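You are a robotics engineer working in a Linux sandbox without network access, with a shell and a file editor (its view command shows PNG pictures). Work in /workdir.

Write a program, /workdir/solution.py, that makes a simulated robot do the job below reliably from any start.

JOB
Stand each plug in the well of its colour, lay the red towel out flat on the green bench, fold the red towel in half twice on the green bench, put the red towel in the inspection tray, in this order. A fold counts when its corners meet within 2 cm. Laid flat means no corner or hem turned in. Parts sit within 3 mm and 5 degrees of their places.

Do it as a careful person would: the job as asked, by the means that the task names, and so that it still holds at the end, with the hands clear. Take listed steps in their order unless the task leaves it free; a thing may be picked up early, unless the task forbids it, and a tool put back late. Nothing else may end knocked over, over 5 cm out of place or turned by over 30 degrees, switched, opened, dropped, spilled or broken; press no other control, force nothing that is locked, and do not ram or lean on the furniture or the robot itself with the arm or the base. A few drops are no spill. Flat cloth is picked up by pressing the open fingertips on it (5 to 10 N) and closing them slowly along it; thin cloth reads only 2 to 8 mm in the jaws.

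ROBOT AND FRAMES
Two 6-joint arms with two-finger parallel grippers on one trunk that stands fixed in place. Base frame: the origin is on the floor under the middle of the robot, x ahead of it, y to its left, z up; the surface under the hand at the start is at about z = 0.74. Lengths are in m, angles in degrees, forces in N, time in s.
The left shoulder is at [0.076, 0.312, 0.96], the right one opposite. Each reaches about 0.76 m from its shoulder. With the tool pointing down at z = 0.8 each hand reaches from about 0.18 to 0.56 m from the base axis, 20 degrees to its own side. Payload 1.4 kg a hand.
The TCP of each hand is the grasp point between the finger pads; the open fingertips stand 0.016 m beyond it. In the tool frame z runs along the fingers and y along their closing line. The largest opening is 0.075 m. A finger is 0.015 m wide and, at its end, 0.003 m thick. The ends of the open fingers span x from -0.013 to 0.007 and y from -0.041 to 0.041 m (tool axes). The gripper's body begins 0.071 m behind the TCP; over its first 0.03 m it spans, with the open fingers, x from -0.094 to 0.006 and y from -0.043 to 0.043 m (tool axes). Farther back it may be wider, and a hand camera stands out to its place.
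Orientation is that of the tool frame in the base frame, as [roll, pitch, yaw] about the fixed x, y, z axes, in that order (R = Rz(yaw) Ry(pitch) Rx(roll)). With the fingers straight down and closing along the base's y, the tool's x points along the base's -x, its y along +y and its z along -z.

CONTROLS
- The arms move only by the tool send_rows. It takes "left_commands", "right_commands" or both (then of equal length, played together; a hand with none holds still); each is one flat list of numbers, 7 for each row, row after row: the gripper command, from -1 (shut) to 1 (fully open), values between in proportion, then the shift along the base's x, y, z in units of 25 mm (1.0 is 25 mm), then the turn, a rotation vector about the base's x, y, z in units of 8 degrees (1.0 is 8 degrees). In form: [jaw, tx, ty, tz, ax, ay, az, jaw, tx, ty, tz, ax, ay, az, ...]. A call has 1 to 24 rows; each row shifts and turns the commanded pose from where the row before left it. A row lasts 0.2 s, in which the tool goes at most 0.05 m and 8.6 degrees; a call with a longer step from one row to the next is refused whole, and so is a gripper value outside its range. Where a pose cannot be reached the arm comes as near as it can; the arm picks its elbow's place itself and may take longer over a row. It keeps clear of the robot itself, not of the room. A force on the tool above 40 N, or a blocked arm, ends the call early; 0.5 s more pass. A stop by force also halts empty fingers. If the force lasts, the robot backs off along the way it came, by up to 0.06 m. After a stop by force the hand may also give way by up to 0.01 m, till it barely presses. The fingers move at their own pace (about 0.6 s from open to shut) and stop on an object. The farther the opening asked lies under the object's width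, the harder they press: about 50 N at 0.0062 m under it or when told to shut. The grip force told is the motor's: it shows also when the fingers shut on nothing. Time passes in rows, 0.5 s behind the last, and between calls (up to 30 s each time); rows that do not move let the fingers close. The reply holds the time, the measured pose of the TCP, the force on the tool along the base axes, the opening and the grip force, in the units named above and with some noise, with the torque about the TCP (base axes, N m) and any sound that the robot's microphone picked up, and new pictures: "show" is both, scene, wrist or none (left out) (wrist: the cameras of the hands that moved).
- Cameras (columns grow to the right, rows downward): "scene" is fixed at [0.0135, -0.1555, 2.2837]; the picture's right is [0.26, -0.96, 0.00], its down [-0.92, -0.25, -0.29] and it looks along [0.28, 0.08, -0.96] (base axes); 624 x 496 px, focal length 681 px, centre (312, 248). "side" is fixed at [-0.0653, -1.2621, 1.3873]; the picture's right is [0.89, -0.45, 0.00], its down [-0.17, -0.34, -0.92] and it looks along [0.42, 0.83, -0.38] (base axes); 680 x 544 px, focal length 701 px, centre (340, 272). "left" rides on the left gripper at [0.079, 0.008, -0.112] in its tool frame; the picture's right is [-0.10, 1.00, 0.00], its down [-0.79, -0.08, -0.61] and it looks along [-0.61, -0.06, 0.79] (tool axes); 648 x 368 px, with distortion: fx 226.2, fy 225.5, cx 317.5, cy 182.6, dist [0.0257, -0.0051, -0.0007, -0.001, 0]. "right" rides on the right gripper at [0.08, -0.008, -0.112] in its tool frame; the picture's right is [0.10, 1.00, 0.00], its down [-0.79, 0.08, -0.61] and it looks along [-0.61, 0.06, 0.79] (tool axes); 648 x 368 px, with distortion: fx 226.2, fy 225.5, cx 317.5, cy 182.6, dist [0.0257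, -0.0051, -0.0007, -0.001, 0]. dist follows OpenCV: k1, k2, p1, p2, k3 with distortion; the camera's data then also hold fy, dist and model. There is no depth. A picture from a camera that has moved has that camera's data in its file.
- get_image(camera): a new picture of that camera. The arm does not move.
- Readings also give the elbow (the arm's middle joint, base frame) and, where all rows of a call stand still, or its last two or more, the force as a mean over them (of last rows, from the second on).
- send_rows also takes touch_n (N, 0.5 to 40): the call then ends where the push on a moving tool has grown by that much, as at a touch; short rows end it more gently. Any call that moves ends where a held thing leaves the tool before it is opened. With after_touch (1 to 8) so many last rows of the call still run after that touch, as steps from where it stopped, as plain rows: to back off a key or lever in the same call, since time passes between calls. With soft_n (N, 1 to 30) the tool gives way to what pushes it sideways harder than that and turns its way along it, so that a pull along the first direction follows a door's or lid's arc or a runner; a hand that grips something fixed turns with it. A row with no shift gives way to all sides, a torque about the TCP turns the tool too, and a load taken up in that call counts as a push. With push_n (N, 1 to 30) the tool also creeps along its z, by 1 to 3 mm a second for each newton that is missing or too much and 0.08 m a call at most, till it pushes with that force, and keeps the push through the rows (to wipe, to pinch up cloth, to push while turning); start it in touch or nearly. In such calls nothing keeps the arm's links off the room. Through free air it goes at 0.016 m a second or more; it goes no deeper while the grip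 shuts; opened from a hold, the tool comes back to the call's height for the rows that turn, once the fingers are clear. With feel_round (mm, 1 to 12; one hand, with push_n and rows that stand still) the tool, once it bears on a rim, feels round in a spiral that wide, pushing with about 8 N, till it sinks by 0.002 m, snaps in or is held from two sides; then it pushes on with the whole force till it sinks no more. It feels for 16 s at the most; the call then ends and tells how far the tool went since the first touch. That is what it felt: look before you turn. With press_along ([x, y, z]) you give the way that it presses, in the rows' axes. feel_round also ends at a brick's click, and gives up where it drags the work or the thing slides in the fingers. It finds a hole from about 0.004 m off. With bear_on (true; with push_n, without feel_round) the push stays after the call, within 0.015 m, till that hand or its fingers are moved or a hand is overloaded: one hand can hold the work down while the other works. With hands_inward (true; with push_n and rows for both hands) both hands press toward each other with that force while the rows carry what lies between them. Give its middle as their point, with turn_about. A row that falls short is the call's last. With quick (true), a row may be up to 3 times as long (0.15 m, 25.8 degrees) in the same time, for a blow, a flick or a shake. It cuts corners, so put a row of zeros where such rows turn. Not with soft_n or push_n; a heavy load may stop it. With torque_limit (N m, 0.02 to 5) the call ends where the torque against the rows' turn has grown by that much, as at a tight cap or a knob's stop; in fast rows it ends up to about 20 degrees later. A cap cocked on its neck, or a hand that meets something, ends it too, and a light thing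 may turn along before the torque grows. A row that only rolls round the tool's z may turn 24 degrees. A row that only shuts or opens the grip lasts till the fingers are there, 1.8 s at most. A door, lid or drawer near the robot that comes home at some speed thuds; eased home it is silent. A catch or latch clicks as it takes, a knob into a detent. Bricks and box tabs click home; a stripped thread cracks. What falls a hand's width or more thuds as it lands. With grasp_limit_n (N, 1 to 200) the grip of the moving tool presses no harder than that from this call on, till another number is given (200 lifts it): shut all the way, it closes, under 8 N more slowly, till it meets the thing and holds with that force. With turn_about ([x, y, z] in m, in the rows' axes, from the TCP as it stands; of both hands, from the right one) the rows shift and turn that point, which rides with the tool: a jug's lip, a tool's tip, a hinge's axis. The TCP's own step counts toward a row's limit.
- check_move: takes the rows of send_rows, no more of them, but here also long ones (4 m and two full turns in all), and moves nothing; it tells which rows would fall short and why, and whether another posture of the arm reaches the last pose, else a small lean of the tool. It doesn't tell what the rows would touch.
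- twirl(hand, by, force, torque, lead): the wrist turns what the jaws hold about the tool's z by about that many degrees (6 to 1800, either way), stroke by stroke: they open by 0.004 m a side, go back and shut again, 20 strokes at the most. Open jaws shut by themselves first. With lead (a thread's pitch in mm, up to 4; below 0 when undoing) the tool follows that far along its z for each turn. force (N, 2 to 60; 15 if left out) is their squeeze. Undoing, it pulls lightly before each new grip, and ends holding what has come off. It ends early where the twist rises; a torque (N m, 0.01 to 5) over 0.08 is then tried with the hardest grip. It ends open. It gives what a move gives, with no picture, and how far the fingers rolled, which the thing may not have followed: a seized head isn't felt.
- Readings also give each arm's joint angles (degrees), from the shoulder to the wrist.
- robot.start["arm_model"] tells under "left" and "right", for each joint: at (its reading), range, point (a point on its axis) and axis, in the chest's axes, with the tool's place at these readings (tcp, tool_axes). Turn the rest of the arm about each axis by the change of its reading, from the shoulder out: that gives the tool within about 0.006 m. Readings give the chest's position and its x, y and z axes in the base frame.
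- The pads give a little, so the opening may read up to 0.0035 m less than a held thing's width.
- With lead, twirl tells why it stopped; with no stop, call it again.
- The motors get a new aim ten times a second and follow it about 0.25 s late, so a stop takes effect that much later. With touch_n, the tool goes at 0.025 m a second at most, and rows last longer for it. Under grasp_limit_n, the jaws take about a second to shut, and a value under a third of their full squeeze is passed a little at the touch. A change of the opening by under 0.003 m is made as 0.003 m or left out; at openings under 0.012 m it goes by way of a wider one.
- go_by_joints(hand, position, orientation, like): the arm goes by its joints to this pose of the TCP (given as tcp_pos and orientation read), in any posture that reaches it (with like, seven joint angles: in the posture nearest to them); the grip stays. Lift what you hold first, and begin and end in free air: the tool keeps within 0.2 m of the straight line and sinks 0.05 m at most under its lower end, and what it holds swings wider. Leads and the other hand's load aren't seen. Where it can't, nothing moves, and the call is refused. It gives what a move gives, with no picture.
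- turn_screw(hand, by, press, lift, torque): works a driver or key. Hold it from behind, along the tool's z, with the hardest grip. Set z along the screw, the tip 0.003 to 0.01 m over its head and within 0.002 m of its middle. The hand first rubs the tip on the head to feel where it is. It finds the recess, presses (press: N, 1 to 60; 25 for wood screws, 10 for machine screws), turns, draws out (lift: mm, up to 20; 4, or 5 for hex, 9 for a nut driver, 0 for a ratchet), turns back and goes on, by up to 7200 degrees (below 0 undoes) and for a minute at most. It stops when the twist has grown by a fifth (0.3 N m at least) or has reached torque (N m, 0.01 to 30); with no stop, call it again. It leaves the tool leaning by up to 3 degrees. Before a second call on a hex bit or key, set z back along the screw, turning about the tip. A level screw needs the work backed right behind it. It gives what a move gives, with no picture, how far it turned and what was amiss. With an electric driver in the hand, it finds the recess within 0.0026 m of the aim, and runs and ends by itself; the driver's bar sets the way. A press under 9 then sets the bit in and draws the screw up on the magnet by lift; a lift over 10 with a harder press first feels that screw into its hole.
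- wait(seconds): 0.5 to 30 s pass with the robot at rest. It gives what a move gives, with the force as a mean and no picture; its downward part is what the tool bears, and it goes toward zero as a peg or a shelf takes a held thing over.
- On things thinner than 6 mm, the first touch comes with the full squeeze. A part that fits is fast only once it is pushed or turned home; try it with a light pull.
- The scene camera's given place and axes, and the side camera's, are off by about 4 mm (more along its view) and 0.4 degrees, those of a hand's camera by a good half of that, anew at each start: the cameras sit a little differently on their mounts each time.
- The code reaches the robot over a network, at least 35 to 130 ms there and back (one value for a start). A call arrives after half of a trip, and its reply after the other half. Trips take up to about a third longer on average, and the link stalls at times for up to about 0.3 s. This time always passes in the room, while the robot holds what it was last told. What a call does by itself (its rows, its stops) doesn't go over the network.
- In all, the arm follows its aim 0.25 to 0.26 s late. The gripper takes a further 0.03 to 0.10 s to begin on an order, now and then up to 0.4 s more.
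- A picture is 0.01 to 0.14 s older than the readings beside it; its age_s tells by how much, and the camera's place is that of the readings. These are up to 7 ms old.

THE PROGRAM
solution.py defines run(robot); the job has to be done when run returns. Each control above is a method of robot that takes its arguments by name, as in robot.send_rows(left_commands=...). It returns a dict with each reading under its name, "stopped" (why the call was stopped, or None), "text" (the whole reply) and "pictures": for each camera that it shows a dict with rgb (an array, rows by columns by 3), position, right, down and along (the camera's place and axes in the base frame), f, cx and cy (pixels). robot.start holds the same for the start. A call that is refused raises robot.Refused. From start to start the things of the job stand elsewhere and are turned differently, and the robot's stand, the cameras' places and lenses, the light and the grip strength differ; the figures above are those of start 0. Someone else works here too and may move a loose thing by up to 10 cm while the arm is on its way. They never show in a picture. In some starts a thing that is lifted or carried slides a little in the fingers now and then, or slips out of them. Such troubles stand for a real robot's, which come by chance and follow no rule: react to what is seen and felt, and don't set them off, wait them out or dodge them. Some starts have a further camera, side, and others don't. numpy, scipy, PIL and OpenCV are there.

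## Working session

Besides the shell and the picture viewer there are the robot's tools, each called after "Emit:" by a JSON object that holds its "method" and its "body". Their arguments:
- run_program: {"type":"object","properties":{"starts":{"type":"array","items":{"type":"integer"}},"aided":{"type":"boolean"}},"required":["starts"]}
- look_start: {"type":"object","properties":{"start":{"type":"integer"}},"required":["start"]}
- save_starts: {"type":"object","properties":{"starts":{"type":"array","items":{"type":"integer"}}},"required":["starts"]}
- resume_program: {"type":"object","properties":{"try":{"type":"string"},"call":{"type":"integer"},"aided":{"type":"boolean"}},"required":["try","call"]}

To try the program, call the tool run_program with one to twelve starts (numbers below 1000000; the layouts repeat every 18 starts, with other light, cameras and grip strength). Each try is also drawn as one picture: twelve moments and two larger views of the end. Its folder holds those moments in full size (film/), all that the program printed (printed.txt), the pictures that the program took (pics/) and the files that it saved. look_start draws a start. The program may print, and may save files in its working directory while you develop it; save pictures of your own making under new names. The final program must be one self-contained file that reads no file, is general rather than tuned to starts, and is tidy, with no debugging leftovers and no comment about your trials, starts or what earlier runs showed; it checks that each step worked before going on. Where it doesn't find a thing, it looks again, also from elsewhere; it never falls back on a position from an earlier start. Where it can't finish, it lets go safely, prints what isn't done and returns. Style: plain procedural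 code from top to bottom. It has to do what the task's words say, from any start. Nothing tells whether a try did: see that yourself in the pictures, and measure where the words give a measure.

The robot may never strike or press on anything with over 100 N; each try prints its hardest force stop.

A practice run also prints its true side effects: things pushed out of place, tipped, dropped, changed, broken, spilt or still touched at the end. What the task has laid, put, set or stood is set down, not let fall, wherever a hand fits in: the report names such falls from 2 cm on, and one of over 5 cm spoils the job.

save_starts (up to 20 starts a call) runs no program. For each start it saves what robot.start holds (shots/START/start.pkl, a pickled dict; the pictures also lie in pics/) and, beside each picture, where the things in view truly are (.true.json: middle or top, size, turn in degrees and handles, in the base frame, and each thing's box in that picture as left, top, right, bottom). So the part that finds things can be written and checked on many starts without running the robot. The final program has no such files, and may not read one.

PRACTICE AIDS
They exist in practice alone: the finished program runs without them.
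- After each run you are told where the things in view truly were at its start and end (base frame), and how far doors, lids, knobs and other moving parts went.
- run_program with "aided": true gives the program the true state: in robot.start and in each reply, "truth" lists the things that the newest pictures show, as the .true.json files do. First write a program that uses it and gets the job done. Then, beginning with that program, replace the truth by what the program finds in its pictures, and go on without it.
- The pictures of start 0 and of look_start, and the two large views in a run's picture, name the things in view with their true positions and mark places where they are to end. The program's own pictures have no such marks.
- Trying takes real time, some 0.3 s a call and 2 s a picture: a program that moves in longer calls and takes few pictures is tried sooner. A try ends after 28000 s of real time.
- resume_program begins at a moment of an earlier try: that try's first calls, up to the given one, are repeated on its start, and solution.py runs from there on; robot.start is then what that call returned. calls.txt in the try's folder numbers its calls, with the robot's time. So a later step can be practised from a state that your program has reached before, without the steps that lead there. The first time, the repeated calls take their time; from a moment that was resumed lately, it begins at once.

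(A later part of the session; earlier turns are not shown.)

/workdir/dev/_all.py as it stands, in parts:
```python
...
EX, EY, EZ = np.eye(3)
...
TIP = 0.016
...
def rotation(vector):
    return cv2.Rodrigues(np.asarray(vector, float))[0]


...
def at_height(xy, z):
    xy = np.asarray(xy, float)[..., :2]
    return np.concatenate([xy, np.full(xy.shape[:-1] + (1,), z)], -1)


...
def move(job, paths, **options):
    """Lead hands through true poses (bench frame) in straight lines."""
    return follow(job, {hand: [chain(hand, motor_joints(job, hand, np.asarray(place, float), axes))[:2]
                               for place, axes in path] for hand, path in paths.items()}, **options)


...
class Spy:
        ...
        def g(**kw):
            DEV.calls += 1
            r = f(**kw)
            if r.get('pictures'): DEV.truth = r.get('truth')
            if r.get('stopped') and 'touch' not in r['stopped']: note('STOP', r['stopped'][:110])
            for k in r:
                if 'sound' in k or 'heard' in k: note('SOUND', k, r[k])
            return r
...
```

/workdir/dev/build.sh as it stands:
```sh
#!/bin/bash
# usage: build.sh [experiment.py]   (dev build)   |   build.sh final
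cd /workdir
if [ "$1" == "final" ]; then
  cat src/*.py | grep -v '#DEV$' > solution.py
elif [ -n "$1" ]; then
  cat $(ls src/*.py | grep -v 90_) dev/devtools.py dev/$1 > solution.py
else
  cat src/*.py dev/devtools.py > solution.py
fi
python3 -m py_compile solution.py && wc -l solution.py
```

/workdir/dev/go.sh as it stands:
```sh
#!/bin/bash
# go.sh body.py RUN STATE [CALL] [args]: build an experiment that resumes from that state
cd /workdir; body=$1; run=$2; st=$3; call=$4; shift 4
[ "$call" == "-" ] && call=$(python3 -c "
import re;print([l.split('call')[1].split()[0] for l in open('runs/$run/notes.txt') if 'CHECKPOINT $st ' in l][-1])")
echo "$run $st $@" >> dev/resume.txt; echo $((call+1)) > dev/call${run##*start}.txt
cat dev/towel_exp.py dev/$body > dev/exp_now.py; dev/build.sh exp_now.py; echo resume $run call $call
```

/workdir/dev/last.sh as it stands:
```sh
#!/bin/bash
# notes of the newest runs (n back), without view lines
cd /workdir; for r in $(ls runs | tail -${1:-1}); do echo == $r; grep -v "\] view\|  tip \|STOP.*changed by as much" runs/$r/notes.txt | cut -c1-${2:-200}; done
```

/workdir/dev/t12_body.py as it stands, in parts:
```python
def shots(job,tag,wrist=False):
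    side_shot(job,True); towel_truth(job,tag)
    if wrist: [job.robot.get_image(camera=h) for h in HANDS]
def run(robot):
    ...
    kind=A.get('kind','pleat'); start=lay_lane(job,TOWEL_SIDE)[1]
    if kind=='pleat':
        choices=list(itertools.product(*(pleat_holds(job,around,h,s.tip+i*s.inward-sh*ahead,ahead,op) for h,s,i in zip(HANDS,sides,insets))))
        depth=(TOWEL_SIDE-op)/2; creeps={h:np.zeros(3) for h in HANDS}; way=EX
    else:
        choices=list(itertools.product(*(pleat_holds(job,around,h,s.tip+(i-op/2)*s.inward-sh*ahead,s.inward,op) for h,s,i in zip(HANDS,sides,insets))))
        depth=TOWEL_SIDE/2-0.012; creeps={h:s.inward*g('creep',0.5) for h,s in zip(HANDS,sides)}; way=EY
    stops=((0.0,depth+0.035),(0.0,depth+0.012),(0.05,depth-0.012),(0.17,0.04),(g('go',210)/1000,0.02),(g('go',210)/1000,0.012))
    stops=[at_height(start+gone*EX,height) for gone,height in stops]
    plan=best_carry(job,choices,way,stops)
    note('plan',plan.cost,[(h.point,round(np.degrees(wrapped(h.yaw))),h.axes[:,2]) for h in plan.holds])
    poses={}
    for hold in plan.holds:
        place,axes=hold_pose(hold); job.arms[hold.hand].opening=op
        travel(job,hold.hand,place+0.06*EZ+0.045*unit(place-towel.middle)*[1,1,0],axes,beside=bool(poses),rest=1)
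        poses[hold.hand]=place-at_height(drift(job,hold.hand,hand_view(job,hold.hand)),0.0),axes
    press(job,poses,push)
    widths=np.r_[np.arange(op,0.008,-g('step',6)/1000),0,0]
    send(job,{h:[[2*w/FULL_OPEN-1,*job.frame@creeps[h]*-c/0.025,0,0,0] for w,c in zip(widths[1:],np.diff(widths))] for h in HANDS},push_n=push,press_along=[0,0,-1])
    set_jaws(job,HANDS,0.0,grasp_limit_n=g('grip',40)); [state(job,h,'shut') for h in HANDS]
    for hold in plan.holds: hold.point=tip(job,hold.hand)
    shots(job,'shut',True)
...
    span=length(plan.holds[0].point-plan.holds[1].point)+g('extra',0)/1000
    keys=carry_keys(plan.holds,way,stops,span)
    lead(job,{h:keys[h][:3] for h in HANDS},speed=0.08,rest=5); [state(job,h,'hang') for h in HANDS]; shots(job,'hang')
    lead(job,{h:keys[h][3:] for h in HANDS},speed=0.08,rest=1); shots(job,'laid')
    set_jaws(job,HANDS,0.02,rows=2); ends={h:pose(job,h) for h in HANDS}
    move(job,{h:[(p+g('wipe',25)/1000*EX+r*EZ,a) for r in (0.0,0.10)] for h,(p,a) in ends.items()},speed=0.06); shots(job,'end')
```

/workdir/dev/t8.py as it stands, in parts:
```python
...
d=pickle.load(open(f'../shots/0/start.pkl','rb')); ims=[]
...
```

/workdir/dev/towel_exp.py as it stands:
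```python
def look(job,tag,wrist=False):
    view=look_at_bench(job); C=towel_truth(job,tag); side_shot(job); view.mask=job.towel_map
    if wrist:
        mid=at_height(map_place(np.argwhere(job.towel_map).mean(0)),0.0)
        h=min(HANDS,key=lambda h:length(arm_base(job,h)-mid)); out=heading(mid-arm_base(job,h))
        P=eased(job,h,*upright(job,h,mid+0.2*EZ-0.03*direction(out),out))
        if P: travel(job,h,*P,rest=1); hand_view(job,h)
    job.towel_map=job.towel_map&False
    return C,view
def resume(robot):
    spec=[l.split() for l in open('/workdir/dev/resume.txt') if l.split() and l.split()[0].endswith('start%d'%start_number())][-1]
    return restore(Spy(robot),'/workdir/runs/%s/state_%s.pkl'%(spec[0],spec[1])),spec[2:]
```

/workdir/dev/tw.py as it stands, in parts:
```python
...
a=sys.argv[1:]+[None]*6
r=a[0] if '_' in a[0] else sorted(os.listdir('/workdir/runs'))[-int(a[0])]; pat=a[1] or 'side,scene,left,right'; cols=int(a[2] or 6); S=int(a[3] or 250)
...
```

```bash
cd /workdir; dev/last.sh 2 200; cat > dev/two.sh <<'E'
#!/bin/bash
# two.sh N cams size first: one row of crops for each of the last N runs
cd /workdir; for k in $(seq $1 -1 1); do python3 dev/tw.py $k $2 12 $3 $4 >/dev/null; cp dev/a.png /tmp/row$k.png; done
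python3 -c "
import cv2,numpy as np
R=[cv2.imread('/tmp/row%d.png'%k) for k in range($1,0,-1)]; w=max(r.shape[1] for r in R)
cv2.imwrite('dev/a.png',np.vstack([np.pad(r,((0,0),(0,w-r.shape[1]),(0,0))) for r in R]))"
E
chmod +x dev/two.sh; dev/two.sh 2 side 300 0
```

```text
== 041_start5
[422] plan 8.7515 [(array([-0.171,  0.25 ,  0.   ]), -92, array([-0.011, -0.374, -0.927])), (array([-0.176,  0.118,  0.   ]), -92, array([ 0.015,  0.5  , -0.866]))]
[436] shut left [-0.171  0.248  0.019] F [0.6, -0.2, 9.7] w 0.0088 38.0 
[436] shut right [-0.17   0.126  0.018] F [-2.9, -1.0, 6.8] w 0.0104 36.3 
[437] TOWEL shut [-0.016  0.098  0.006 -0.013  0.106  0.001 -0.329  0.112  0.001 -0.316  0.105  0.001] open 0.42 top 0.03 gaps [ 10. 313. 300. 316. 303.  15.]
[441] hang left [-0.317  0.248  0.192] F [2.3, -0.8, -1.3] w 0.0085 36.6 
[441] hang right [-0.309  0.116  0.184] F [0.5, 0.1, 0.4] w 0.01 35.5 
[442] TOWEL hang [-0.297  0.108  0.007 -0.205  0.222  0.001 -0.32   0.262  0.001 -0.315  0.105  0.025] open 0.13 top 0.191 gaps [147. 156.  26. 122. 162. 159.]
[445] TOWEL laid [-0.227  0.102  0.001 -0.166  0.229  0.001 -0.276  0.301  0.008 -0.247  0.095  0.001] open 0.27 top 0.042 gaps [141. 205.  21. 132. 157. 208.]
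[448] TOWEL end [-0.227  0.103  0.001 -0.163  0.23   0.001 -0.272  0.303  0.008 -0.247  0.097  0.001] open 0.3 top 0.041 gaps [142. 205.  21. 131. 157. 208.]
== 042_start5
[422] plan 5.2394 [(array([-0.175,  0.262,  0.   ]), -1, array([ 0.,  0., -1.])), (array([-0.18,  0.11,  0.  ]), -1, array([ 0.5  , -0.01 , -0.866]))]
[439] shut left [-0.179  0.246  0.019] F [3.5, -0.4, 8.5] w 0.002 34.8 
[439] shut right [-0.175  0.131  0.017] F [-1.9, -1.6, 7.4] w 0.0022 35.0 
[440] TOWEL shut [ 0.007  0.099  0.005  0.007  0.107  0.001 -0.34   0.1    0.001 -0.332  0.092  0.001] open 0.46 top 0.016 gaps [  9. 347. 339. 347. 339.  11.]
```

View /workdir/dev/a.png

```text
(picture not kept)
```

```bash
cd /workdir; python3 - <<'E'
p='dev/t12_body.py'; s=open(p).read()
s=s.replace("""    shots(job,'shut',True)
""","""    shots(job,'shut',True)
    for hold,side in zip(plan.holds,(-1,1)): hold.axes=rotation(EX*side*np.radians(g('out',0)))@hold.axes
    if g('out',0): move(job,{h.hand:[(at_height(h.point,0.03)-TIP*h.axes[:,2],h.axes)] for h in plan.holds},speed=0.05,rest=1)
""")
open(p,'w').write(s)
E
dev/go.sh t12_body.py 039_start5 f2 420 kind=edge op=40 inl=28 inr=32 sh=8 wipe=0 out=25 extra=6
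```

```text
2433 solution.py
resume 039_start5 call 420
```

Emit:
{"method": "resume_program", "body": {"try": "039_start5", "call": 420, "aided": true}}

```text
start 5: the program ran to its end; ended at 733 s after 28 calls; force stops 0; side effects: none; picture: runs/043_start5/film.png
truly, at the start (base frame, m): white setting plug middle [0.359, 0.187, 0.768], turned -33.0 degrees; yellow setting plug middle [0.316, 0.2, 0.768], turned -112.0 degrees; orange setting plug middle [0.542, 0.149, 0.768], turned 27.0 degrees; green setting plug middle [0.463, 0.13, 0.768], turned -95.0 degrees; blue setting plug middle [0.477, 0.247, 0.768], turned -91.0 degrees; black setting plug middle [0.356, 0.131, 0.768], turned -125.0 degrees; red towel middle [0.462, -0.087, 0.76], its own corners [[0.484, -0.096, 0.741], [0.523, -0.2, 0.755], [0.392, -0.033, 0.741], [0.467, 0.024, 0.741]], 21% lying open; green bench top [0.598, -0.18, 0.74], turned -90.0 degrees; inspection tray top [0.497, -0.47, 0.744], turned -90.0 degrees; inspection tray middle [0.458, -0.47, 0.752], turned -90.0 degrees
truly, at the end (base frame, m): white setting plug middle [0.344, -0.368, 0.776], turned -136.0 degrees; yellow setting plug middle [0.344, -0.408, 0.776], turned -105.0 degrees; orange setting plug middle [0.344, -0.448, 0.776], turned -92.0 degrees; green setting plug middle [0.344, -0.488, 0.776], turned 58.0 degrees; blue setting plug middle [0.344, -0.528, 0.776], turned 134.0 degrees; black setting plug middle [0.344, -0.568, 0.776], turned -46.0 degrees; red towel middle [0.418, 0.049, 0.75], its own corners [[0.387, -0.086, 0.741], [0.41, 0.085, 0.741], [0.265, 0.103, 0.741], [0.366, -0.059, 0.741]], 35% lying open; green bench top [0.598, -0.18, 0.74], turned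 -90.0 degrees; inspection tray top [0.497, -0.47, 0.744], turned -90.0 degrees; inspection leaflet middle [0.795, -0.274, 0.873], turned -98.0 degrees; inspection tray middle [0.458, -0.47, 0.752], turned -90.0 degrees
```

```bash
cd /workdir; dev/last.sh 1 200; python3 dev/tw.py 1 side,left,right 6 250 3
```

```text
== 043_start5
[422] plan 5.2394 [(array([-0.175,  0.262,  0.   ]), -1, array([ 0.,  0., -1.])), (array([-0.18,  0.11,  0.  ]), -1, array([ 0.5  , -0.01 , -0.866]))]
[436] shut left [-0.179  0.247  0.019] F [-1.7, 3.8, 7.0] w 0.002 34.9 
[436] shut right [-0.175  0.129  0.017] F [-0.8, -0.8, 6.4] w 0.0022 35.0 
[437] TOWEL shut [ 0.007  0.098  0.005  0.007  0.106  0.001 -0.341  0.101  0.001 -0.332  0.093  0.001] open 0.46 top 0.017 gaps [  9. 348. 339. 348. 339.  12.]
[442] hang left [-0.323  0.254  0.214] F [1.3, -0.1, -0.2] w 0.002 35.0 
[442] hang right [-0.313  0.121  0.213] F [1.5, 1.1, 0.7] w 0.0022 35.0 
[443] TOWEL hang [-0.271  0.09   0.053 -0.255  0.262  0.001 -0.357  0.28  -0.016 -0.326  0.11   0.069] open 0.19 top 0.212 gaps [180. 220.  61. 105. 181. 193.]
[445] TOWEL laid [-0.213  0.094  0.001 -0.189  0.265  0.001 -0.332  0.283  0.001 -0.233  0.122  0.001] open 0.34 top 0.032 gaps [173. 223.  34. 144. 150. 189.]
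[448] TOWEL end [-0.211  0.094  0.001 -0.188  0.265  0.001 -0.333  0.283  0.001 -0.232  0.121  0.001] open 0.35 top 0.039 gaps [173. 225.  34. 146. 151. 191.]
6
```

View /workdir/dev/a.png

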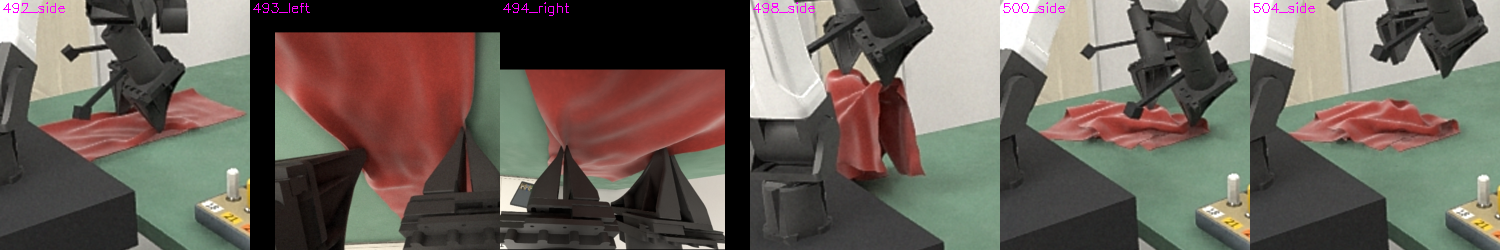

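```bash
cd /workdir; for r in $(ls runs | grep -E "^0(2[3-9]|3[0-7])"); do echo "== $r $(grep -c . runs/$r/notes.txt)"; grep -E "FOLD|pinched|TOWEL (hanging|laid)" runs/$r/notes.txt | cut -c1-170 | head -14; done 2>/dev/null | head -120
```

```text
== 023_start14 28
[369] FOLD 2.2694 [('right', array([ 0.004, -0.096,  0.   ]), 50), ('left', array([-0.022,  0.23 ,  0.   ]), -62)]
[380] pinched right [ 0.004 -0.084  0.016] F [-3.0, -1.9, 5.2] w 0.0017 35.5  [0.606 1.029 5.404] [ 5.5    5.233 -0.518] [ 0.409 19.805 -0.745]
[392] pinched left [-0.029  0.236  0.017] F [0.6, -0.3, 7.5] w 0.0 12.4  [-0.911 -0.192  2.866] [-1.216  0.515  0.259] [-11.606  -3.96    0.691]
[404] pinched left [-0.03   0.228  0.017] F [-1.1, 0.1, 8.5] w 0.0023 36.4  [ 0.705 -0.417  5.104] [0.2   0.098 0.418] [-7.893 -4.525  0.558]
[418] FOLD2 left [-0.253 -0.115  0.   ] 5.1987 [-0.276  0.208  0.   ]
[427] pinched left [-0.271 -0.102  0.02 ] F [0.1, -0.2, 7.6] w 0.0026 36.9  [-0.785  0.3    2.295] [-1.558  0.192  1.812] [-9.546 15.266  1.866]
== 024_start14 33
[369] FOLD 1.232 [-0.285  0.059  0.   ] [('left', array([-0.18 ,  0.217,  0.   ]), 95, 0), ('right', array([-0.162, -0.107,  0.   ]), 96, 12)]
[380] pinched left [-0.179  0.214  0.018] F [0.7, 1.9, 11.8] w 0.002 35.9  [0.465 0.683 4.358] [ 0.617 -0.209  2.304] [ 1.144 -1.987  2.15 ]
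[390] pinched right [-0.162 -0.102  0.017] F [-1.9, -2.6, 8.3] w 0.0023 36.4  [-0.399  0.288  0.586] [-0.595 -0.015  0.094] [ 0.097  0.684 -0.149]
[398] TOWEL hanging [-0.027 -0.124  0.053 -0.028  0.231  0.044 -0.029  0.225  0.048 -0.062 -0.104  0.055] open 0.1 top 0.22 sides [0.04  0.355 0.007 0.331]
[401] TOWEL laid [-0.137 -0.121  0.011 -0.125  0.236  0.001 -0.148  0.237  0.005 -0.139 -0.117  0.001] open 0.46 top 0.018 sides [0.011 0.357 0.023 0.354]
[410] FOLD 4.7985 [-0.205 -0.112  0.   ] [('left', array([-0.129,  0.055,  0.   ]), 88, 0), ('right', array([-0.281,  0.059,  0.   ]), 88, 36)]
[420] pinched left [-0.142  0.05   0.019] F [3.0, 2.2, 8.8] w 0.0023 36.4  [-0.923 -0.087  2.24 ] [-0.907 -0.681  1.653] [-15.003  -2.431   2.915]
[433] pinched right [-0.26   0.064  0.016] F [-2.1, -1.4, 8.2] w 0.0023 36.0  [-0.187 -0.733  3.554] [-0.249  1.027 -0.21 ] [22.913 11.094 -0.329]
[439] TOWEL hanging [-0.111  0.099  0.074 -0.146  0.175  0.065 -0.295  0.172  0.006 -0.284  0.084  0.001] open 0.17 top 0.23 sides [0.188 0.084 0.16  0.089]
[442] TOWEL laid [-0.109 -0.024  0.001 -0.153  0.06   0.001 -0.318  0.08   0.005 -0.308 -0.017  0.002] open 0.34 top 0.045 sides [0.199 0.095 0.166 0.098]
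== 025_start6 46
[494] FOLD 0.6975 [-0.25   0.076  0.   ] [('left', array([-0.133,  0.25 ,  0.   ]), -87, 0), ('right', array([-0.118, -0.075,  0.   ]), 93, 0)]
[505] pinched left [-0.134  0.258  0.018] F [-2.2, -0.5, 9.0] w 0.0075 32.5  [-0.799 -0.191  3.459] [-0.48   0.704  2.069] [-1.564  1.997  1.965]
[517] pinched right [-0.12  -0.072  0.017] F [-2.2, -0.2, 10.3] w 0.0 7.3  [-0.072  0.402  4.542] [ 0.478 -0.972  0.77 ] [-0.993 -1.877  0.688]
[529] pinched right [-0.118 -0.069  0.017] F [1.2, 1.5, 9.9] w 0.0015 34.5  [ 0.396 -1.555  3.771] [ 0.542 -2.138  0.696] [ 2.236 -2.617  0.832]
[542] TOWEL hanging [ 0.003  0.25   0.045 -0.008  0.233  0.049 -0.018 -0.098  0.051 -0.006 -0.099  0.05 ] open 0.09 top 0.219 sides [0.349 0.021 0.331 0.012]
[545] TOWEL laid [-0.089  0.252  0.006 -0.104  0.236  0.011 -0.101 -0.105  0.001 -0.085 -0.103  0.001] open 0.51 top 0.015 sides [0.355 0.022 0.341 0.016]
[554] FOLD 7.5878 [-0.17  -0.074  0.   ] [('left', array([-0.1 ,  0.07,  0.  ]), -88, 24), ('right', array([-0.239,  0.066,  0.   ]), 91, 24)]
[566] pinched left [-0.129  0.059  0.019] F [0.3, 2.3, 7.3] w 0.0036 35.0  [-0.03   0.11   2.668] [-0.223 -0.286  1.554] [-31.235 -12.141   1.872]
[579] pinched right [-0.243  0.053  0.131] F [-1.6, -1.6, -1.0] w 0.0 0.1  [  7.223 -11.264 115.135] [  7.223 -11.264 115.135] [  8.019 -11.558 114.229]
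[590] pinched right [-0.248  0.063  0.127] F [0.1, -0.8, 0.7] w 0.0 42.3  [  0.653  -0.137 110.779] [  0.654  -0.237 110.78 ] [  0.944   0.37  110.359]
[601] pinched right [-0.247  0.063  0.133] F [0.8, 0.5, 0.5] w 0.0 15.4  [ -5.214   0.76  118.132] [ -5.213   0.76  118.032] [ -4.504   0.769 116.039]
[612] pinched right [-0.246  0.064  0.139] F [-0.4, 0.0, -0.3] w 0.0 33.3  [ -9.305   1.735 123.102] [ -9.403   1.735 123.102] [ -9.097   2.135 122.202]
== 026_start14 35
[369] FOLD 0.8705 [-0.285  0.059  0.   ] [('left', array([-0.173,  0.224,  0.   ]), 5, 0), ('right', array([-0.153, -0.114,  0.   ]), 6, 12)]
[380] pinched left [-0.176  0.211  0.018] F [2.5, 1.3, 11.5] w 0.002 35.3  [0.321 0.772 4.207] [-0.336  0.278  1.225] [ -0.699 -14.451   1.786]
[390] pinched right [-0.15  -0.093  0.016] F [-1.8, -4.1, 9.4] w 0.0007 2.0  [ 0.205 -0.081  0.244] [ 0.31  -0.093 -1.054] [ 0.618 15.218 -0.489]
[402] pinched right [-0.156 -0.085  0.016] F [1.9, 0.4, 11.5] w 0.002 36.7  [ 0.337 -0.934  2.731] [ 0.358 -0.873 -0.964] [ 0.09  16.617 -0.525]
[410] TOWEL hanging [-0.009 -0.106  0.082  0.005  0.244  0.104 -0.042  0.217  0.043 -0.077 -0.118  0.059] open 0.2 top 0.225 sides [0.073 0.351 0.082 0.337]
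[413] TOWEL laid [-0.131 -0.101  0.013 -0.139  0.255  0.001 -0.153  0.232  0.001 -0.16  -0.12   0.005] open 0.5 top 0.021 sides [0.036 0.356 0.027 0.352]
[422] FOLD 5.886 [-0.222 -0.112  0.   ] [('left', array([-0.142,  0.065,  0.   ]), 90, 0), ('right', array([-0.302,  0.063,  0.   ]), 87, 36)]
[432] pinched left [-0.154  0.062  0.019] F [-0.3, 1.2, 8.1] w 0.0023 36.0  [ 1.493 -0.822  3.037] [ 1.442 -1.346  1.886] [-12.853  -3.461   2.693]
[444] pinched right [-0.275  0.068  0.016] F [-1.8, -2.9, 7.9] w 0.002 35.9  [ 0.629 -0.197  4.958] [-1.317 -0.684  0.316] [24.25  10.426 -0.015]
[449] TOWEL hanging [-0.117  0.107  0.076 -0.137  0.191  0.068 -0.295  0.135  0.001 -0.308  0.082  0.001] open 0.19 top 0.224 sides [0.207 0.087 0.181 0.055]
[452] TOWEL laid [-0.123 -0.012  0.001 -0.147  0.063  0.001 -0.323  0.053  0.001 -0.305 -0.032  0.001] open 0.34 top 0.038 sides [0.183 0.079 0.176 0.087]
== 027_start6 22
[567] pinched left [-0.124  0.176  0.018] F [0.6, 0.5, 8.5] w 0.0 22.4  [1.427 0.763 3.788] [0.837 0.668 2.264] [-0.947  1.776  2.222]
[579] pinched left [-0.122  0.102  0.018] F [1.7, -1.8, 10.4] w 0.0042 34.3  [-0.029 -1.008  2.382] [-0.225 -0.904  1.874] [-1.724 -2.203  1.977]
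[595] pinched right [-0.121  0.023  0.015] F [0.1, -1.2, 20.2] w 0.0027 34.5  [0.516 0.136 2.201] [-0.082 -0.066 -0.323] [-3.278 -0.575 -0.679]
[610] pinched right [-0.117 -0.047  0.018] F [-1.3, -0.4, 5.7] w 0.0039 34.7  [-0.244  0.371  3.393] [-0.717  0.074  1.889] [-2.199 -0.741  2.011]
[625] pinched right [-0.189  0.06   0.016] F [1.9, -0.4, 16.3] w 0.0036 34.3  [-0.61  -0.938  1.753] [-1.499 -1.04   0.432] [-5.096 -1.165  0.483]
== 028_start5 38
[334] pinched left [0.006 0.308 0.017] F [-4.5, 1.3, 8.9] w 0.0019 34.3  [ 1.367 -0.394  5.186] [ 5.372 -1.608 -0.043] [10.451 -2.045 -0.373]
[346] pinched right [0.018 0.058 0.016] F [-0.3, 2.0, 10.3] w 0.0019 35.2  [0.858 0.764 3.417] [ 5.404  1.405 -0.835] [ 9.317  3.84  -1.13 ]
[353] TOWEL hanging [0.058 0.034 0.038 0.092 0.054 0.365 0.086 0.316 0.357 0.057 0.359 0.056] open 0.1 top 0.384 sides [0.325 0.329 0.262 0.305]
[356] TOWEL laid [-0.06   0.044  0.001 -0.301  0.058  0.002 -0.306  0.334  0.006 -0.106  0.392  0.001] open 0.79 top 0.021 sides [0.351 0.241 0.276 0.208]
[374] pinched left [-0.077  0.363  0.018] F [-1.2, 0.0, 8.7] w 0.0 16.6  [1.011 0.471 4.117] [0.044 0.588 0.747] [0.239 1.983 0.97 ]
[384] pinched left [-0.077  0.356  0.018] F [-3.6, 1.0, 8.7] w 0.0 26.1  [ 0.47  -0.066  1.793] [ 0.078 -0.061  0.999] [ 1.269 -0.653  0.711]
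[394] pinched left [-0.08   0.363  0.018] F [1.4, -0.1, 8.0] w 0.0034 36.4  [0.553 0.512 2.306] [0.37  0.316 0.512] [0.954 0.317 1.318]
[406] pinched right [-0.024  0.113  0.016] F [-0.8, -0.4, 10.5] w 0.0015 34.8  [ 0.621 -0.519  4.377] [ 4.179  0.204 -0.255] [ 8.402  2.628 -0.735]
[413] TOWEL hanging [0.093 0.037 0.352 0.016 0.031 0.076 0.029 0.356 0.078 0.085 0.3   0.351] open 0.12 top 0.388 sides [0.263 0.287 0.325 0.284]
[416] TOWEL laid [-0.289  0.068  0.006 -0.102  0.028  0.001 -0.124  0.378  0.001 -0.305  0.311  0.002] open 0.71 top 0.028 sides [0.244 0.191 0.351 0.193]
== 029_start6 34
[509] pinched left [-0.134  0.246  0.019] F [-0.4, -0.1, 7.5] w 0.0108 33.1  [-0.015 -0.491  2.183] [-0.31  -0.296  2.085]
[509] pinched right [-0.117 -0.077  0.018] F [-1.3, 0.9, 8.6] w 0.0069 37.0  [-0.575 -0.096  0.891] [ 0.141 -2.365  2.485]
[516] TOWEL hanging [ 0.004  0.247  0.041 -0.012  0.241  0.031 -0.015 -0.085  0.025 -0.002 -0.1    0.056] open 0.07 top 0.207 sides [0.347 0.02  0.326 0.037]
[519] TOWEL laid [-0.095  0.251  0.001 -0.128  0.241  0.001 -0.137 -0.093  0.001 -0.11  -0.102  0.004] open 0.42 top 0.03 sides [0.353 0.034 0.334 0.029]
[537] pinched right [-0.172  0.081  0.018] F [-1.0, -1.1, 6.9] w 0.003 33.9  [ 0.837 -0.779  1.427] [ 1.825 -0.675  1.551]
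[541] TOWEL hanging [-0.02   0.158  0.043 -0.039  0.144  0.035 -0.046  0.142  0.024 -0.046  0.114  0.028] open 0.09 top 0.205 sides [0.053 0.025 0.013 0.028]
[544] TOWEL laid [-0.041  0.05   0.022 -0.038  0.052  0.012 -0.041  0.048  0.028 -0.036  0.03   0.001] open 0.22 top 0.033 sides [0.029 0.011 0.017 0.033]
[560] pinched right [-0.089 -0.092  0.019] F [-1.4, -2.0, 7.2] w 0.0036 35.1  [-0.674  0.071  3.002] [-0.857 18.383  3.071]
[564] TOWEL hanging [-0.019 -0.025  0.014 -0.022 -0.031  0.011 -0.02  -0.039  0.027 -0.026 -0.052  0.001] open 0.18 top 0.118 sides [0.031 0.007 0.018 0.03 ]
[566] TOWEL laid [-0.029 -0.21   0.032 -0.031 -0.212  0.014 -0.03  -0.211  0.041 -0.023 -0.212  0.005] open 0.21 top 0.054 sides [0.028 0.018 0.027 0.037]
== 030_start5 23
== 031_start5 23
== 032_start5 35
== 033_start5 36
== 034_start5 32
== 035_start5 22
== 036_start5 22
[363] pinched left [-0.162  0.333  0.018] F [-0.3, -0.8, 6.4] w 0.0024 35.2  [-0.188  0.663  1.351] [0.336 2.146 1.614]
[363] pinched right [-0.157  0.005  0.016] F [-2.5, 0.0, 6.1] w 0.0022 35.1  [ 0.346 -0.189  0.085] [ 3.162 -1.654  0.246]
[370] TOWEL hanging [-0.329  0.011  0.033 -0.314  0.009  0.032 -0.312  0.365  0.037 -0.316  0.36   0.037] open 0.07 top 0.211 sides [0.349 0.015 0.356 0.006]
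[373] TOWEL laid [-0.264  0.007  0.006 -0.256  0.007  0.001 -0.256  0.363  0.001 -0.263  0.36   0.001] open 0.48 top 0.028 sides [0.353 0.009 0.356 0.008]
[393] pinched right [-0.173  0.187  0.017] F [-1.7, -2.1, 6.9] w 0.0046 36.0  [ 0.601 -0.232  0.62 ] [1.096 1.765 0.408]
[397] TOWEL hanging [-0.272  0.177  0.023 -0.231  0.199  0.006 -0.274  0.21   0.022 -0.279  0.212  0.028] open 0.09 top 0.198 sides [0.036 0.05  0.047 0.008]
[400] TOWEL laid [-0.295  0.072  0.001 -0.228  0.087  0.001 -0.283  0.101  0.001 -0.285  0.101  0.002] open 0.24 top 0.044 sides [0.031 0.069 0.057 0.002]
== 037_start5 20
[409] pinched left [-0.112  0.326  0.019] F [1.5, 1.0, 8.4] w 0.0031 34.7  [-0.195 -0.944  2.613] [-2.191 -2.826  2.09 ]
[409] pinched right [-0.202  0.074  0.018] F [-0.5, -1.1, 8.3] w 0.0034 35.5  [0.521 0.886 1.131] [3.855 5.158 0.825]
[418] TOWEL hanging [-0.342  0.016  0.096 -0.325  0.014  0.091 -0.326  0.368  0.096 -0.327  0.355  0.1  ] open 0.12 top 0.203 sides [0.339 0.018 0.354 0.014]
[420] TOWEL laid [-0.191  0.015  0.008 -0.189  0.013  0.001 -0.186  0.37   0.001 -0.186  0.362  0.003] open 0.29 top 0.035 sides [0.347 0.008 0.357 0.008]
```

```bash
cd /workdir; python3 - <<'E'
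import cv2,numpy as np,glob
fs=['runs/040_start5/pics/%s.png'%n for n in ('493_left','497_left','503_left','494_right','498_right','504_right')]
ims=[]
for f in fs:
    i=cv2.imread(f)[110:260,220:420]; i=(255*(i/255.)**0.7).astype(np.uint8)
    ims.append(cv2.resize(i,None,fx=2.5,fy=2.5,interpolation=cv2.INTER_CUBIC))
cv2.imwrite('dev/a.png',np.vstack([np.hstack(ims[:3]),np.hstack(ims[3:])]))
E
```

```text
(no output)
```

View /workdir/dev/a.png

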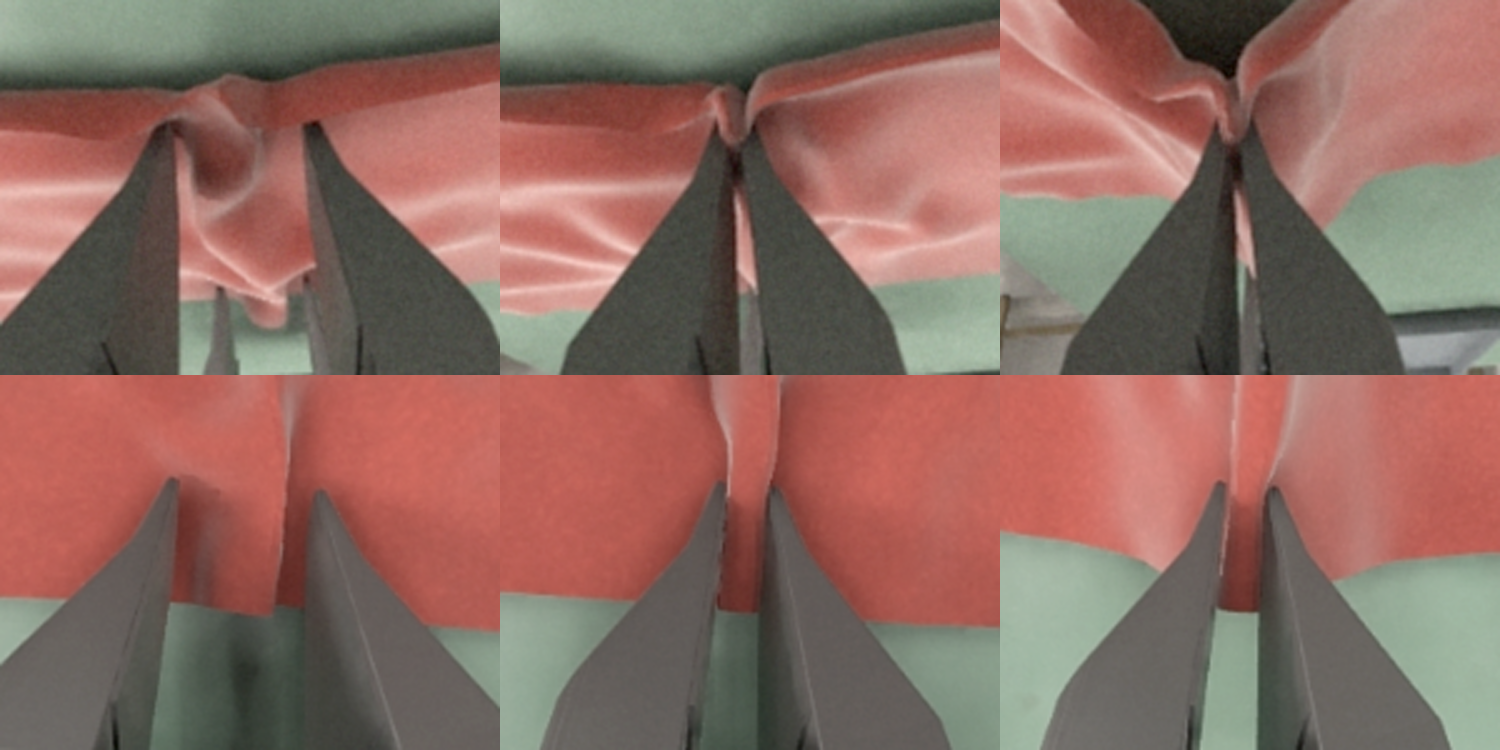

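```bash
cd /workdir; dev/go.sh t12_body.py 039_start5 f2 420 kind=pleat sh=9 inl=16 inr=24
```

```text
2433 solution.py
resume 039_start5 call 420
```

Emit:
{"method": "resume_program", "body": {"try": "039_start5", "call": 420, "aided": true}}

```text
start 5: the program ran to its end; ended at 738 s after 30 calls; force stops 0; side effects: none; picture: runs/044_start5/film.png
truly, at the start (base frame, m): white setting plug middle [0.359, 0.187, 0.768], turned -33.0 degrees; yellow setting plug middle [0.316, 0.2, 0.768], turned -112.0 degrees; orange setting plug middle [0.542, 0.149, 0.768], turned 27.0 degrees; green setting plug middle [0.463, 0.13, 0.768], turned -95.0 degrees; blue setting plug middle [0.477, 0.247, 0.768], turned -91.0 degrees; black setting plug middle [0.356, 0.131, 0.768], turned -125.0 degrees; red towel middle [0.462, -0.087, 0.76], its own corners [[0.484, -0.096, 0.741], [0.523, -0.2, 0.755], [0.392, -0.033, 0.741], [0.467, 0.024, 0.741]], 21% lying open; green bench top [0.598, -0.18, 0.74], turned -90.0 degrees; inspection tray top [0.497, -0.47, 0.744], turned -90.0 degrees; inspection tray middle [0.458, -0.47, 0.752], turned -90.0 degrees
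truly, at the end (base frame, m): white setting plug middle [0.344, -0.368, 0.776], turned -136.0 degrees; yellow setting plug middle [0.344, -0.408, 0.776], turned -105.0 degrees; orange setting plug middle [0.344, -0.448, 0.776], turned -92.0 degrees; green setting plug middle [0.344, -0.488, 0.776], turned 58.0 degrees; blue setting plug middle [0.344, -0.528, 0.776], turned 134.0 degrees; black setting plug middle [0.344, -0.568, 0.776], turned -46.0 degrees; red towel middle [0.431, 0.002, 0.745], its own corners [[0.377, -0.082, 0.741], [0.363, -0.073, 0.741], [0.343, -0.081, 0.741], [0.363, -0.086, 0.745]], 26% lying open; green bench top [0.598, -0.18, 0.74], turned -90.0 degrees; inspection tray top [0.497, -0.47, 0.744], turned -90.0 degrees; inspection leaflet middle [0.795, -0.274, 0.873], turned -98.0 degrees; inspection tray middle [0.458, -0.47, 0.752], turned -90.0 degrees
```

```bash
cd /workdir; dev/last.sh 1 200; python3 dev/tw.py 1 side,left,right 6 250 3
```

```text
== 044_start5
[422] plan 8.8894 [(array([-0.176,  0.254,  0.   ]), 88, array([-0.015, -0.5  , -0.866])), (array([-0.181,  0.122,  0.   ]), 88, array([ 0.015,  0.5  , -0.866]))]
[438] shut left [-0.172  0.246  0.02 ] F [-0.4, -0.7, 6.5] w 0.0031 34.7 
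[438] shut right [-0.177  0.126  0.018] F [-1.6, -1.2, 5.7] w 0.0036 35.8 
[439] TOWEL shut [-0.019  0.091  0.006 -0.018  0.099  0.001 -0.324  0.105  0.001 -0.301  0.098  0.001] open 0.42 top 0.025 gaps [  9. 305. 282. 306. 283.  24.]
[443] hang left [-0.309  0.25   0.186] F [3.3, -1.5, 0.3] w 0.0031 33.7 
[443] hang right [-0.317  0.125  0.189] F [0.9, 3.1, -0.5] w 0.0036 35.4 
[444] TOWEL hang [-0.303  0.097  0.016 -0.317  0.106  0.012 -0.327  0.098  0.023 -0.331  0.094  0.046] open 0.07 top 0.195 gaps [17. 25. 41. 17. 39. 24.]
[447] TOWEL laid [-0.216  0.095  0.001 -0.23   0.103  0.001 -0.249  0.092  0.001 -0.227  0.087  0.005] open 0.22 top 0.035 gaps [16. 33. 14. 22. 17. 23.]
[450] TOWEL end [-0.221  0.098  0.001 -0.235  0.107  0.001 -0.255  0.099  0.001 -0.235  0.094  0.005] open 0.26 top 0.03 gaps [17. 34. 15. 22. 14. 21.]
6
```

View /workdir/dev/a.png

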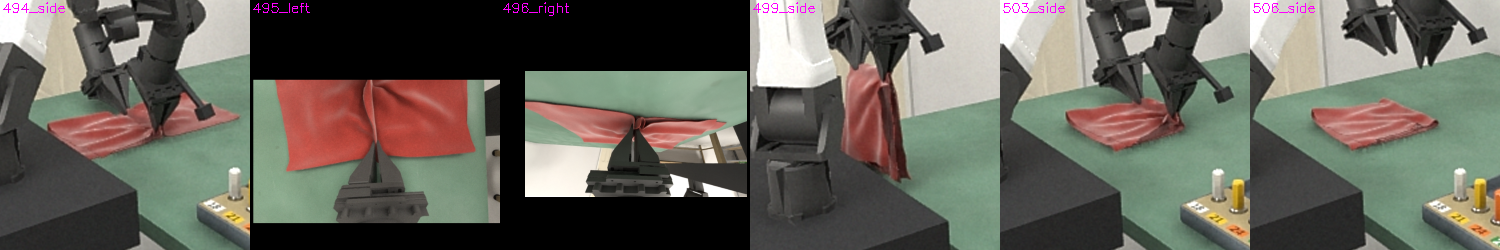

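```bash
cd /workdir; python3 - <<'E'
p='dev/t12_body.py'; s=open(p).read()
s=s.replace("""    stops=[at_height(start""","""    if A.get('lay')=='low': stops=((0.0,depth+0.035),(0.0,depth+0.012),(0.05,depth-0.012),(0.16,0.04),(0.19,0.012),(g('go',250)/1000,0.010))
    stops=[at_height(start""").replace("shots(job,'shut',True)","shots(job,'shut',bool(g('wrist',0)))")
open(p,'w').write(s)
E
dev/go.sh t12_body.py 039_start5 f2 420 kind=pleat sh=9 inl=16 inr=24 op=60 push=10 lay=low
```

```text
2434 solution.py
resume 039_start5 call 420
```

Emit:
{"method": "resume_program", "body": {"try": "039_start5", "call": 420, "aided": true}}

```text
start 5: the program ran to its end; ended at 735 s after 27 calls; force stops 0; side effects: none; picture: runs/045_start5/film.png
truly, at the start (base frame, m): white setting plug middle [0.359, 0.187, 0.768], turned -33.0 degrees; yellow setting plug middle [0.316, 0.2, 0.768], turned -112.0 degrees; orange setting plug middle [0.542, 0.149, 0.768], turned 27.0 degrees; green setting plug middle [0.463, 0.13, 0.768], turned -95.0 degrees; blue setting plug middle [0.477, 0.247, 0.768], turned -91.0 degrees; black setting plug middle [0.356, 0.131, 0.768], turned -125.0 degrees; red towel middle [0.462, -0.087, 0.76], its own corners [[0.484, -0.096, 0.741], [0.523, -0.2, 0.755], [0.392, -0.033, 0.741], [0.467, 0.024, 0.741]], 21% lying open; green bench top [0.598, -0.18, 0.74], turned -90.0 degrees; inspection tray top [0.497, -0.47, 0.744], turned -90.0 degrees; inspection tray middle [0.458, -0.47, 0.752], turned -90.0 degrees
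truly, at the end (base frame, m): white setting plug middle [0.344, -0.368, 0.776], turned -136.0 degrees; yellow setting plug middle [0.344, -0.408, 0.776], turned -105.0 degrees; orange setting plug middle [0.344, -0.448, 0.776], turned -92.0 degrees; green setting plug middle [0.344, -0.488, 0.776], turned 58.0 degrees; blue setting plug middle [0.344, -0.528, 0.776], turned 134.0 degrees; black setting plug middle [0.344, -0.568, 0.776], turned -46.0 degrees; red towel middle [0.483, 0.003, 0.746], its own corners [[0.411, -0.088, 0.741], [0.39, -0.072, 0.741], [0.399, -0.08, 0.742], [0.405, -0.085, 0.741]], 25% lying open; green bench top [0.598, -0.18, 0.74], turned -90.0 degrees; inspection tray top [0.497, -0.47, 0.744], turned -90.0 degrees; inspection leaflet middle [0.795, -0.274, 0.873], turned -98.0 degrees; inspection tray middle [0.458, -0.47, 0.752], turned -90.0 degrees
```

```bash
cd /workdir; dev/go.sh t12_body.py 039_start5 f2 420 kind=pleat sh=9 inl=16 inr=24 op=42 push=8 lay=low go=220 wipe=15
```

```text
2434 solution.py
resume 039_start5 call 420
```

Emit:
{"method": "resume_program", "body": {"try": "039_start5", "call": 420, "aided": true}}

```text
start 5: the program ran to its end; ended at 736 s after 27 calls; force stops 0; side effects: none; picture: runs/046_start5/film.png
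truly, at the start (base frame, m): white setting plug middle [0.359, 0.187, 0.768], turned -33.0 degrees; yellow setting plug middle [0.316, 0.2, 0.768], turned -112.0 degrees; orange setting plug middle [0.542, 0.149, 0.768], turned 27.0 degrees; green setting plug middle [0.463, 0.13, 0.768], turned -95.0 degrees; blue setting plug middle [0.477, 0.247, 0.768], turned -91.0 degrees; black setting plug middle [0.356, 0.131, 0.768], turned -125.0 degrees; red towel middle [0.462, -0.087, 0.76], its own corners [[0.484, -0.096, 0.741], [0.523, -0.2, 0.755], [0.392, -0.033, 0.741], [0.467, 0.024, 0.741]], 21% lying open; green bench top [0.598, -0.18, 0.74], turned -90.0 degrees; inspection tray top [0.497, -0.47, 0.744], turned -90.0 degrees; inspection tray middle [0.458, -0.47, 0.752], turned -90.0 degrees
truly, at the end (base frame, m): white setting plug middle [0.344, -0.368, 0.776], turned -136.0 degrees; yellow setting plug middle [0.344, -0.408, 0.776], turned -105.0 degrees; orange setting plug middle [0.344, -0.448, 0.776], turned -92.0 degrees; green setting plug middle [0.344, -0.488, 0.776], turned 58.0 degrees; blue setting plug middle [0.344, -0.528, 0.776], turned 134.0 degrees; black setting plug middle [0.344, -0.568, 0.776], turned -46.0 degrees; red towel middle [0.43, 0.005, 0.746], its own corners [[0.344, -0.089, 0.741], [0.327, -0.069, 0.741], [0.353, -0.069, 0.744], [0.358, -0.074, 0.743]], 27% lying open; green bench top [0.598, -0.18, 0.74], turned -90.0 degrees; inspection tray top [0.497, -0.47, 0.744], turned -90.0 degrees; inspection leaflet middle [0.795, -0.274, 0.873], turned -98.0 degrees; inspection tray middle [0.458, -0.47, 0.752], turned -90.0 degrees
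```

```bash
cd /workdir; dev/last.sh 2 200
```

```text
== 045_start5
[422] plan 8.8894 [(array([-0.176,  0.254,  0.   ]), 88, array([-0.015, -0.5  , -0.866])), (array([-0.181,  0.122,  0.   ]), 88, array([ 0.015,  0.5  , -0.866]))]
[437] shut left [-0.173  0.241  0.019] F [-1.2, 1.1, 9.7] w 0.0031 36.1 
[437] shut right [-0.175  0.127  0.017] F [1.3, -1.6, 11.5] w 0.0041 35.7 
[438] TOWEL shut [-0.016  0.093  0.006 -0.015  0.101  0.001 -0.321  0.107  0.001 -0.316  0.102  0.001] open 0.41 top 0.031 gaps [  9. 305. 300. 306. 301.   7.]
[440] hang left [-0.307  0.251  0.179] F [-1.2, -1.8, 0.2] w 0.0031 36.1 
[440] hang right [-0.316  0.13   0.187] F [1.9, 3.8, -0.5] w 0.0041 35.8 
[441] TOWEL hang [-0.286  0.104  0.014 -0.312  0.108  0.009 -0.32   0.111  0.021 -0.32   0.106  0.034] open 0.08 top 0.189 gaps [27. 35. 39. 15. 26. 14.]
[444] TOWEL laid [-0.207  0.095  0.001 -0.227  0.111  0.001 -0.219  0.103  0.002 -0.212  0.098  0.001] open 0.23 top 0.034 gaps [26. 14.  6. 11. 20.  9.]
[447] TOWEL end [-0.187  0.092  0.001 -0.208  0.108  0.001 -0.199  0.1    0.002 -0.193  0.095  0.001] open 0.25 top 0.031 gaps [26. 14.  7. 12. 20.  8.]
== 046_start5
[422] plan 8.8867 [(array([-0.176,  0.254,  0.   ]), 88, array([-0.015, -0.5  , -0.866])), (array([-0.181,  0.122,  0.   ]), 88, array([ 0.015,  0.5  , -0.866]))]
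[437] shut left [-0.175  0.245  0.019] F [-2.2, 1.4, 9.8] w 0.0024 35.6 
[437] shut right [-0.178  0.125  0.017] F [1.1, -0.4, 11.2] w 0.0043 36.1 
[438] TOWEL shut [-0.028  0.079  0.005 -0.008  0.097  0.001 -0.326  0.104  0.001 -0.322  0.099  0.001] open 0.44 top 0.029 gaps [ 27. 299. 295. 318. 314.   6.]
[440] hang left [-0.308  0.253  0.189] F [2.3, -1.2, -0.3] w 0.0024 34.0 
[440] hang right [-0.317  0.123  0.197] F [2.4, 2.2, 0.8] w 0.0041 35.9 
[441] TOWEL hang [-0.3    0.082  0.022 -0.314  0.098  0.003 -0.319  0.102  0.03  -0.32   0.098  0.041] open 0.08 top 0.199 gaps [29. 29. 32. 28. 38. 12.]
[444] TOWEL laid [-0.253  0.091  0.001 -0.27   0.111  0.001 -0.245  0.111  0.004 -0.24   0.105  0.003] open 0.25 top 0.03 gaps [26. 22. 19. 25. 31.  8.]
[447] TOWEL end [-0.254  0.091  0.001 -0.271  0.111  0.001 -0.245  0.111  0.004 -0.24   0.106  0.003] open 0.27 top 0.031 gaps [26. 22. 21. 26. 31.  7.]
```

```bash
cd /workdir; python3 - <<'E'
p='dev/t12_body.py'; s=open(p).read()
s=s.replace("""    stops=[at_height(start""","""    L=g('L',170)/1000
    if A.get('lay')=='brush': stops=((0.0,L+0.03),(0.01,L+0.008),(0.09,L-0.02),(0.20,0.06),(0.235,0.02),(g('go',250)/1000,0.012))
    stops=[at_height(start""")
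open(p,'w').write(s)
E
dev/go.sh t12_body.py 039_start5 f2 420 kind=pleat sh=9 inl=16 inr=24 op=60 push=10 lay=brush
```

```text
2436 solution.py
resume 039_start5 call 420
```

Emit:
{"method": "resume_program", "body": {"try": "039_start5", "call": 420, "aided": true}}

```text
start 5: the program ran to its end; ended at 740 s after 26 calls; force stops 0; side effects: none; picture: runs/047_start5/film.png
truly, at the start (base frame, m): white setting plug middle [0.359, 0.187, 0.768], turned -33.0 degrees; yellow setting plug middle [0.316, 0.2, 0.768], turned -112.0 degrees; orange setting plug middle [0.542, 0.149, 0.768], turned 27.0 degrees; green setting plug middle [0.463, 0.13, 0.768], turned -95.0 degrees; blue setting plug middle [0.477, 0.247, 0.768], turned -91.0 degrees; black setting plug middle [0.356, 0.131, 0.768], turned -125.0 degrees; red towel middle [0.462, -0.087, 0.76], its own corners [[0.484, -0.096, 0.741], [0.523, -0.2, 0.755], [0.392, -0.033, 0.741], [0.467, 0.024, 0.741]], 21% lying open; green bench top [0.598, -0.18, 0.74], turned -90.0 degrees; inspection tray top [0.497, -0.47, 0.744], turned -90.0 degrees; inspection tray middle [0.458, -0.47, 0.752], turned -90.0 degrees
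truly, at the end (base frame, m): white setting plug middle [0.344, -0.368, 0.776], turned -136.0 degrees; yellow setting plug middle [0.344, -0.408, 0.776], turned -105.0 degrees; orange setting plug middle [0.344, -0.448, 0.776], turned -92.0 degrees; green setting plug middle [0.344, -0.488, 0.776], turned 58.0 degrees; blue setting plug middle [0.344, -0.528, 0.776], turned 134.0 degrees; black setting plug middle [0.344, -0.568, 0.776], turned -46.0 degrees; red towel middle [0.481, 0.002, 0.745], its own corners [[0.404, -0.091, 0.741], [0.387, -0.078, 0.741], [0.399, -0.082, 0.744], [0.421, -0.088, 0.743]], 26% lying open; green bench top [0.598, -0.18, 0.74], turned -90.0 degrees; inspection tray top [0.497, -0.47, 0.744], turned -90.0 degrees; inspection leaflet middle [0.795, -0.274, 0.873], turned -98.0 degrees
```

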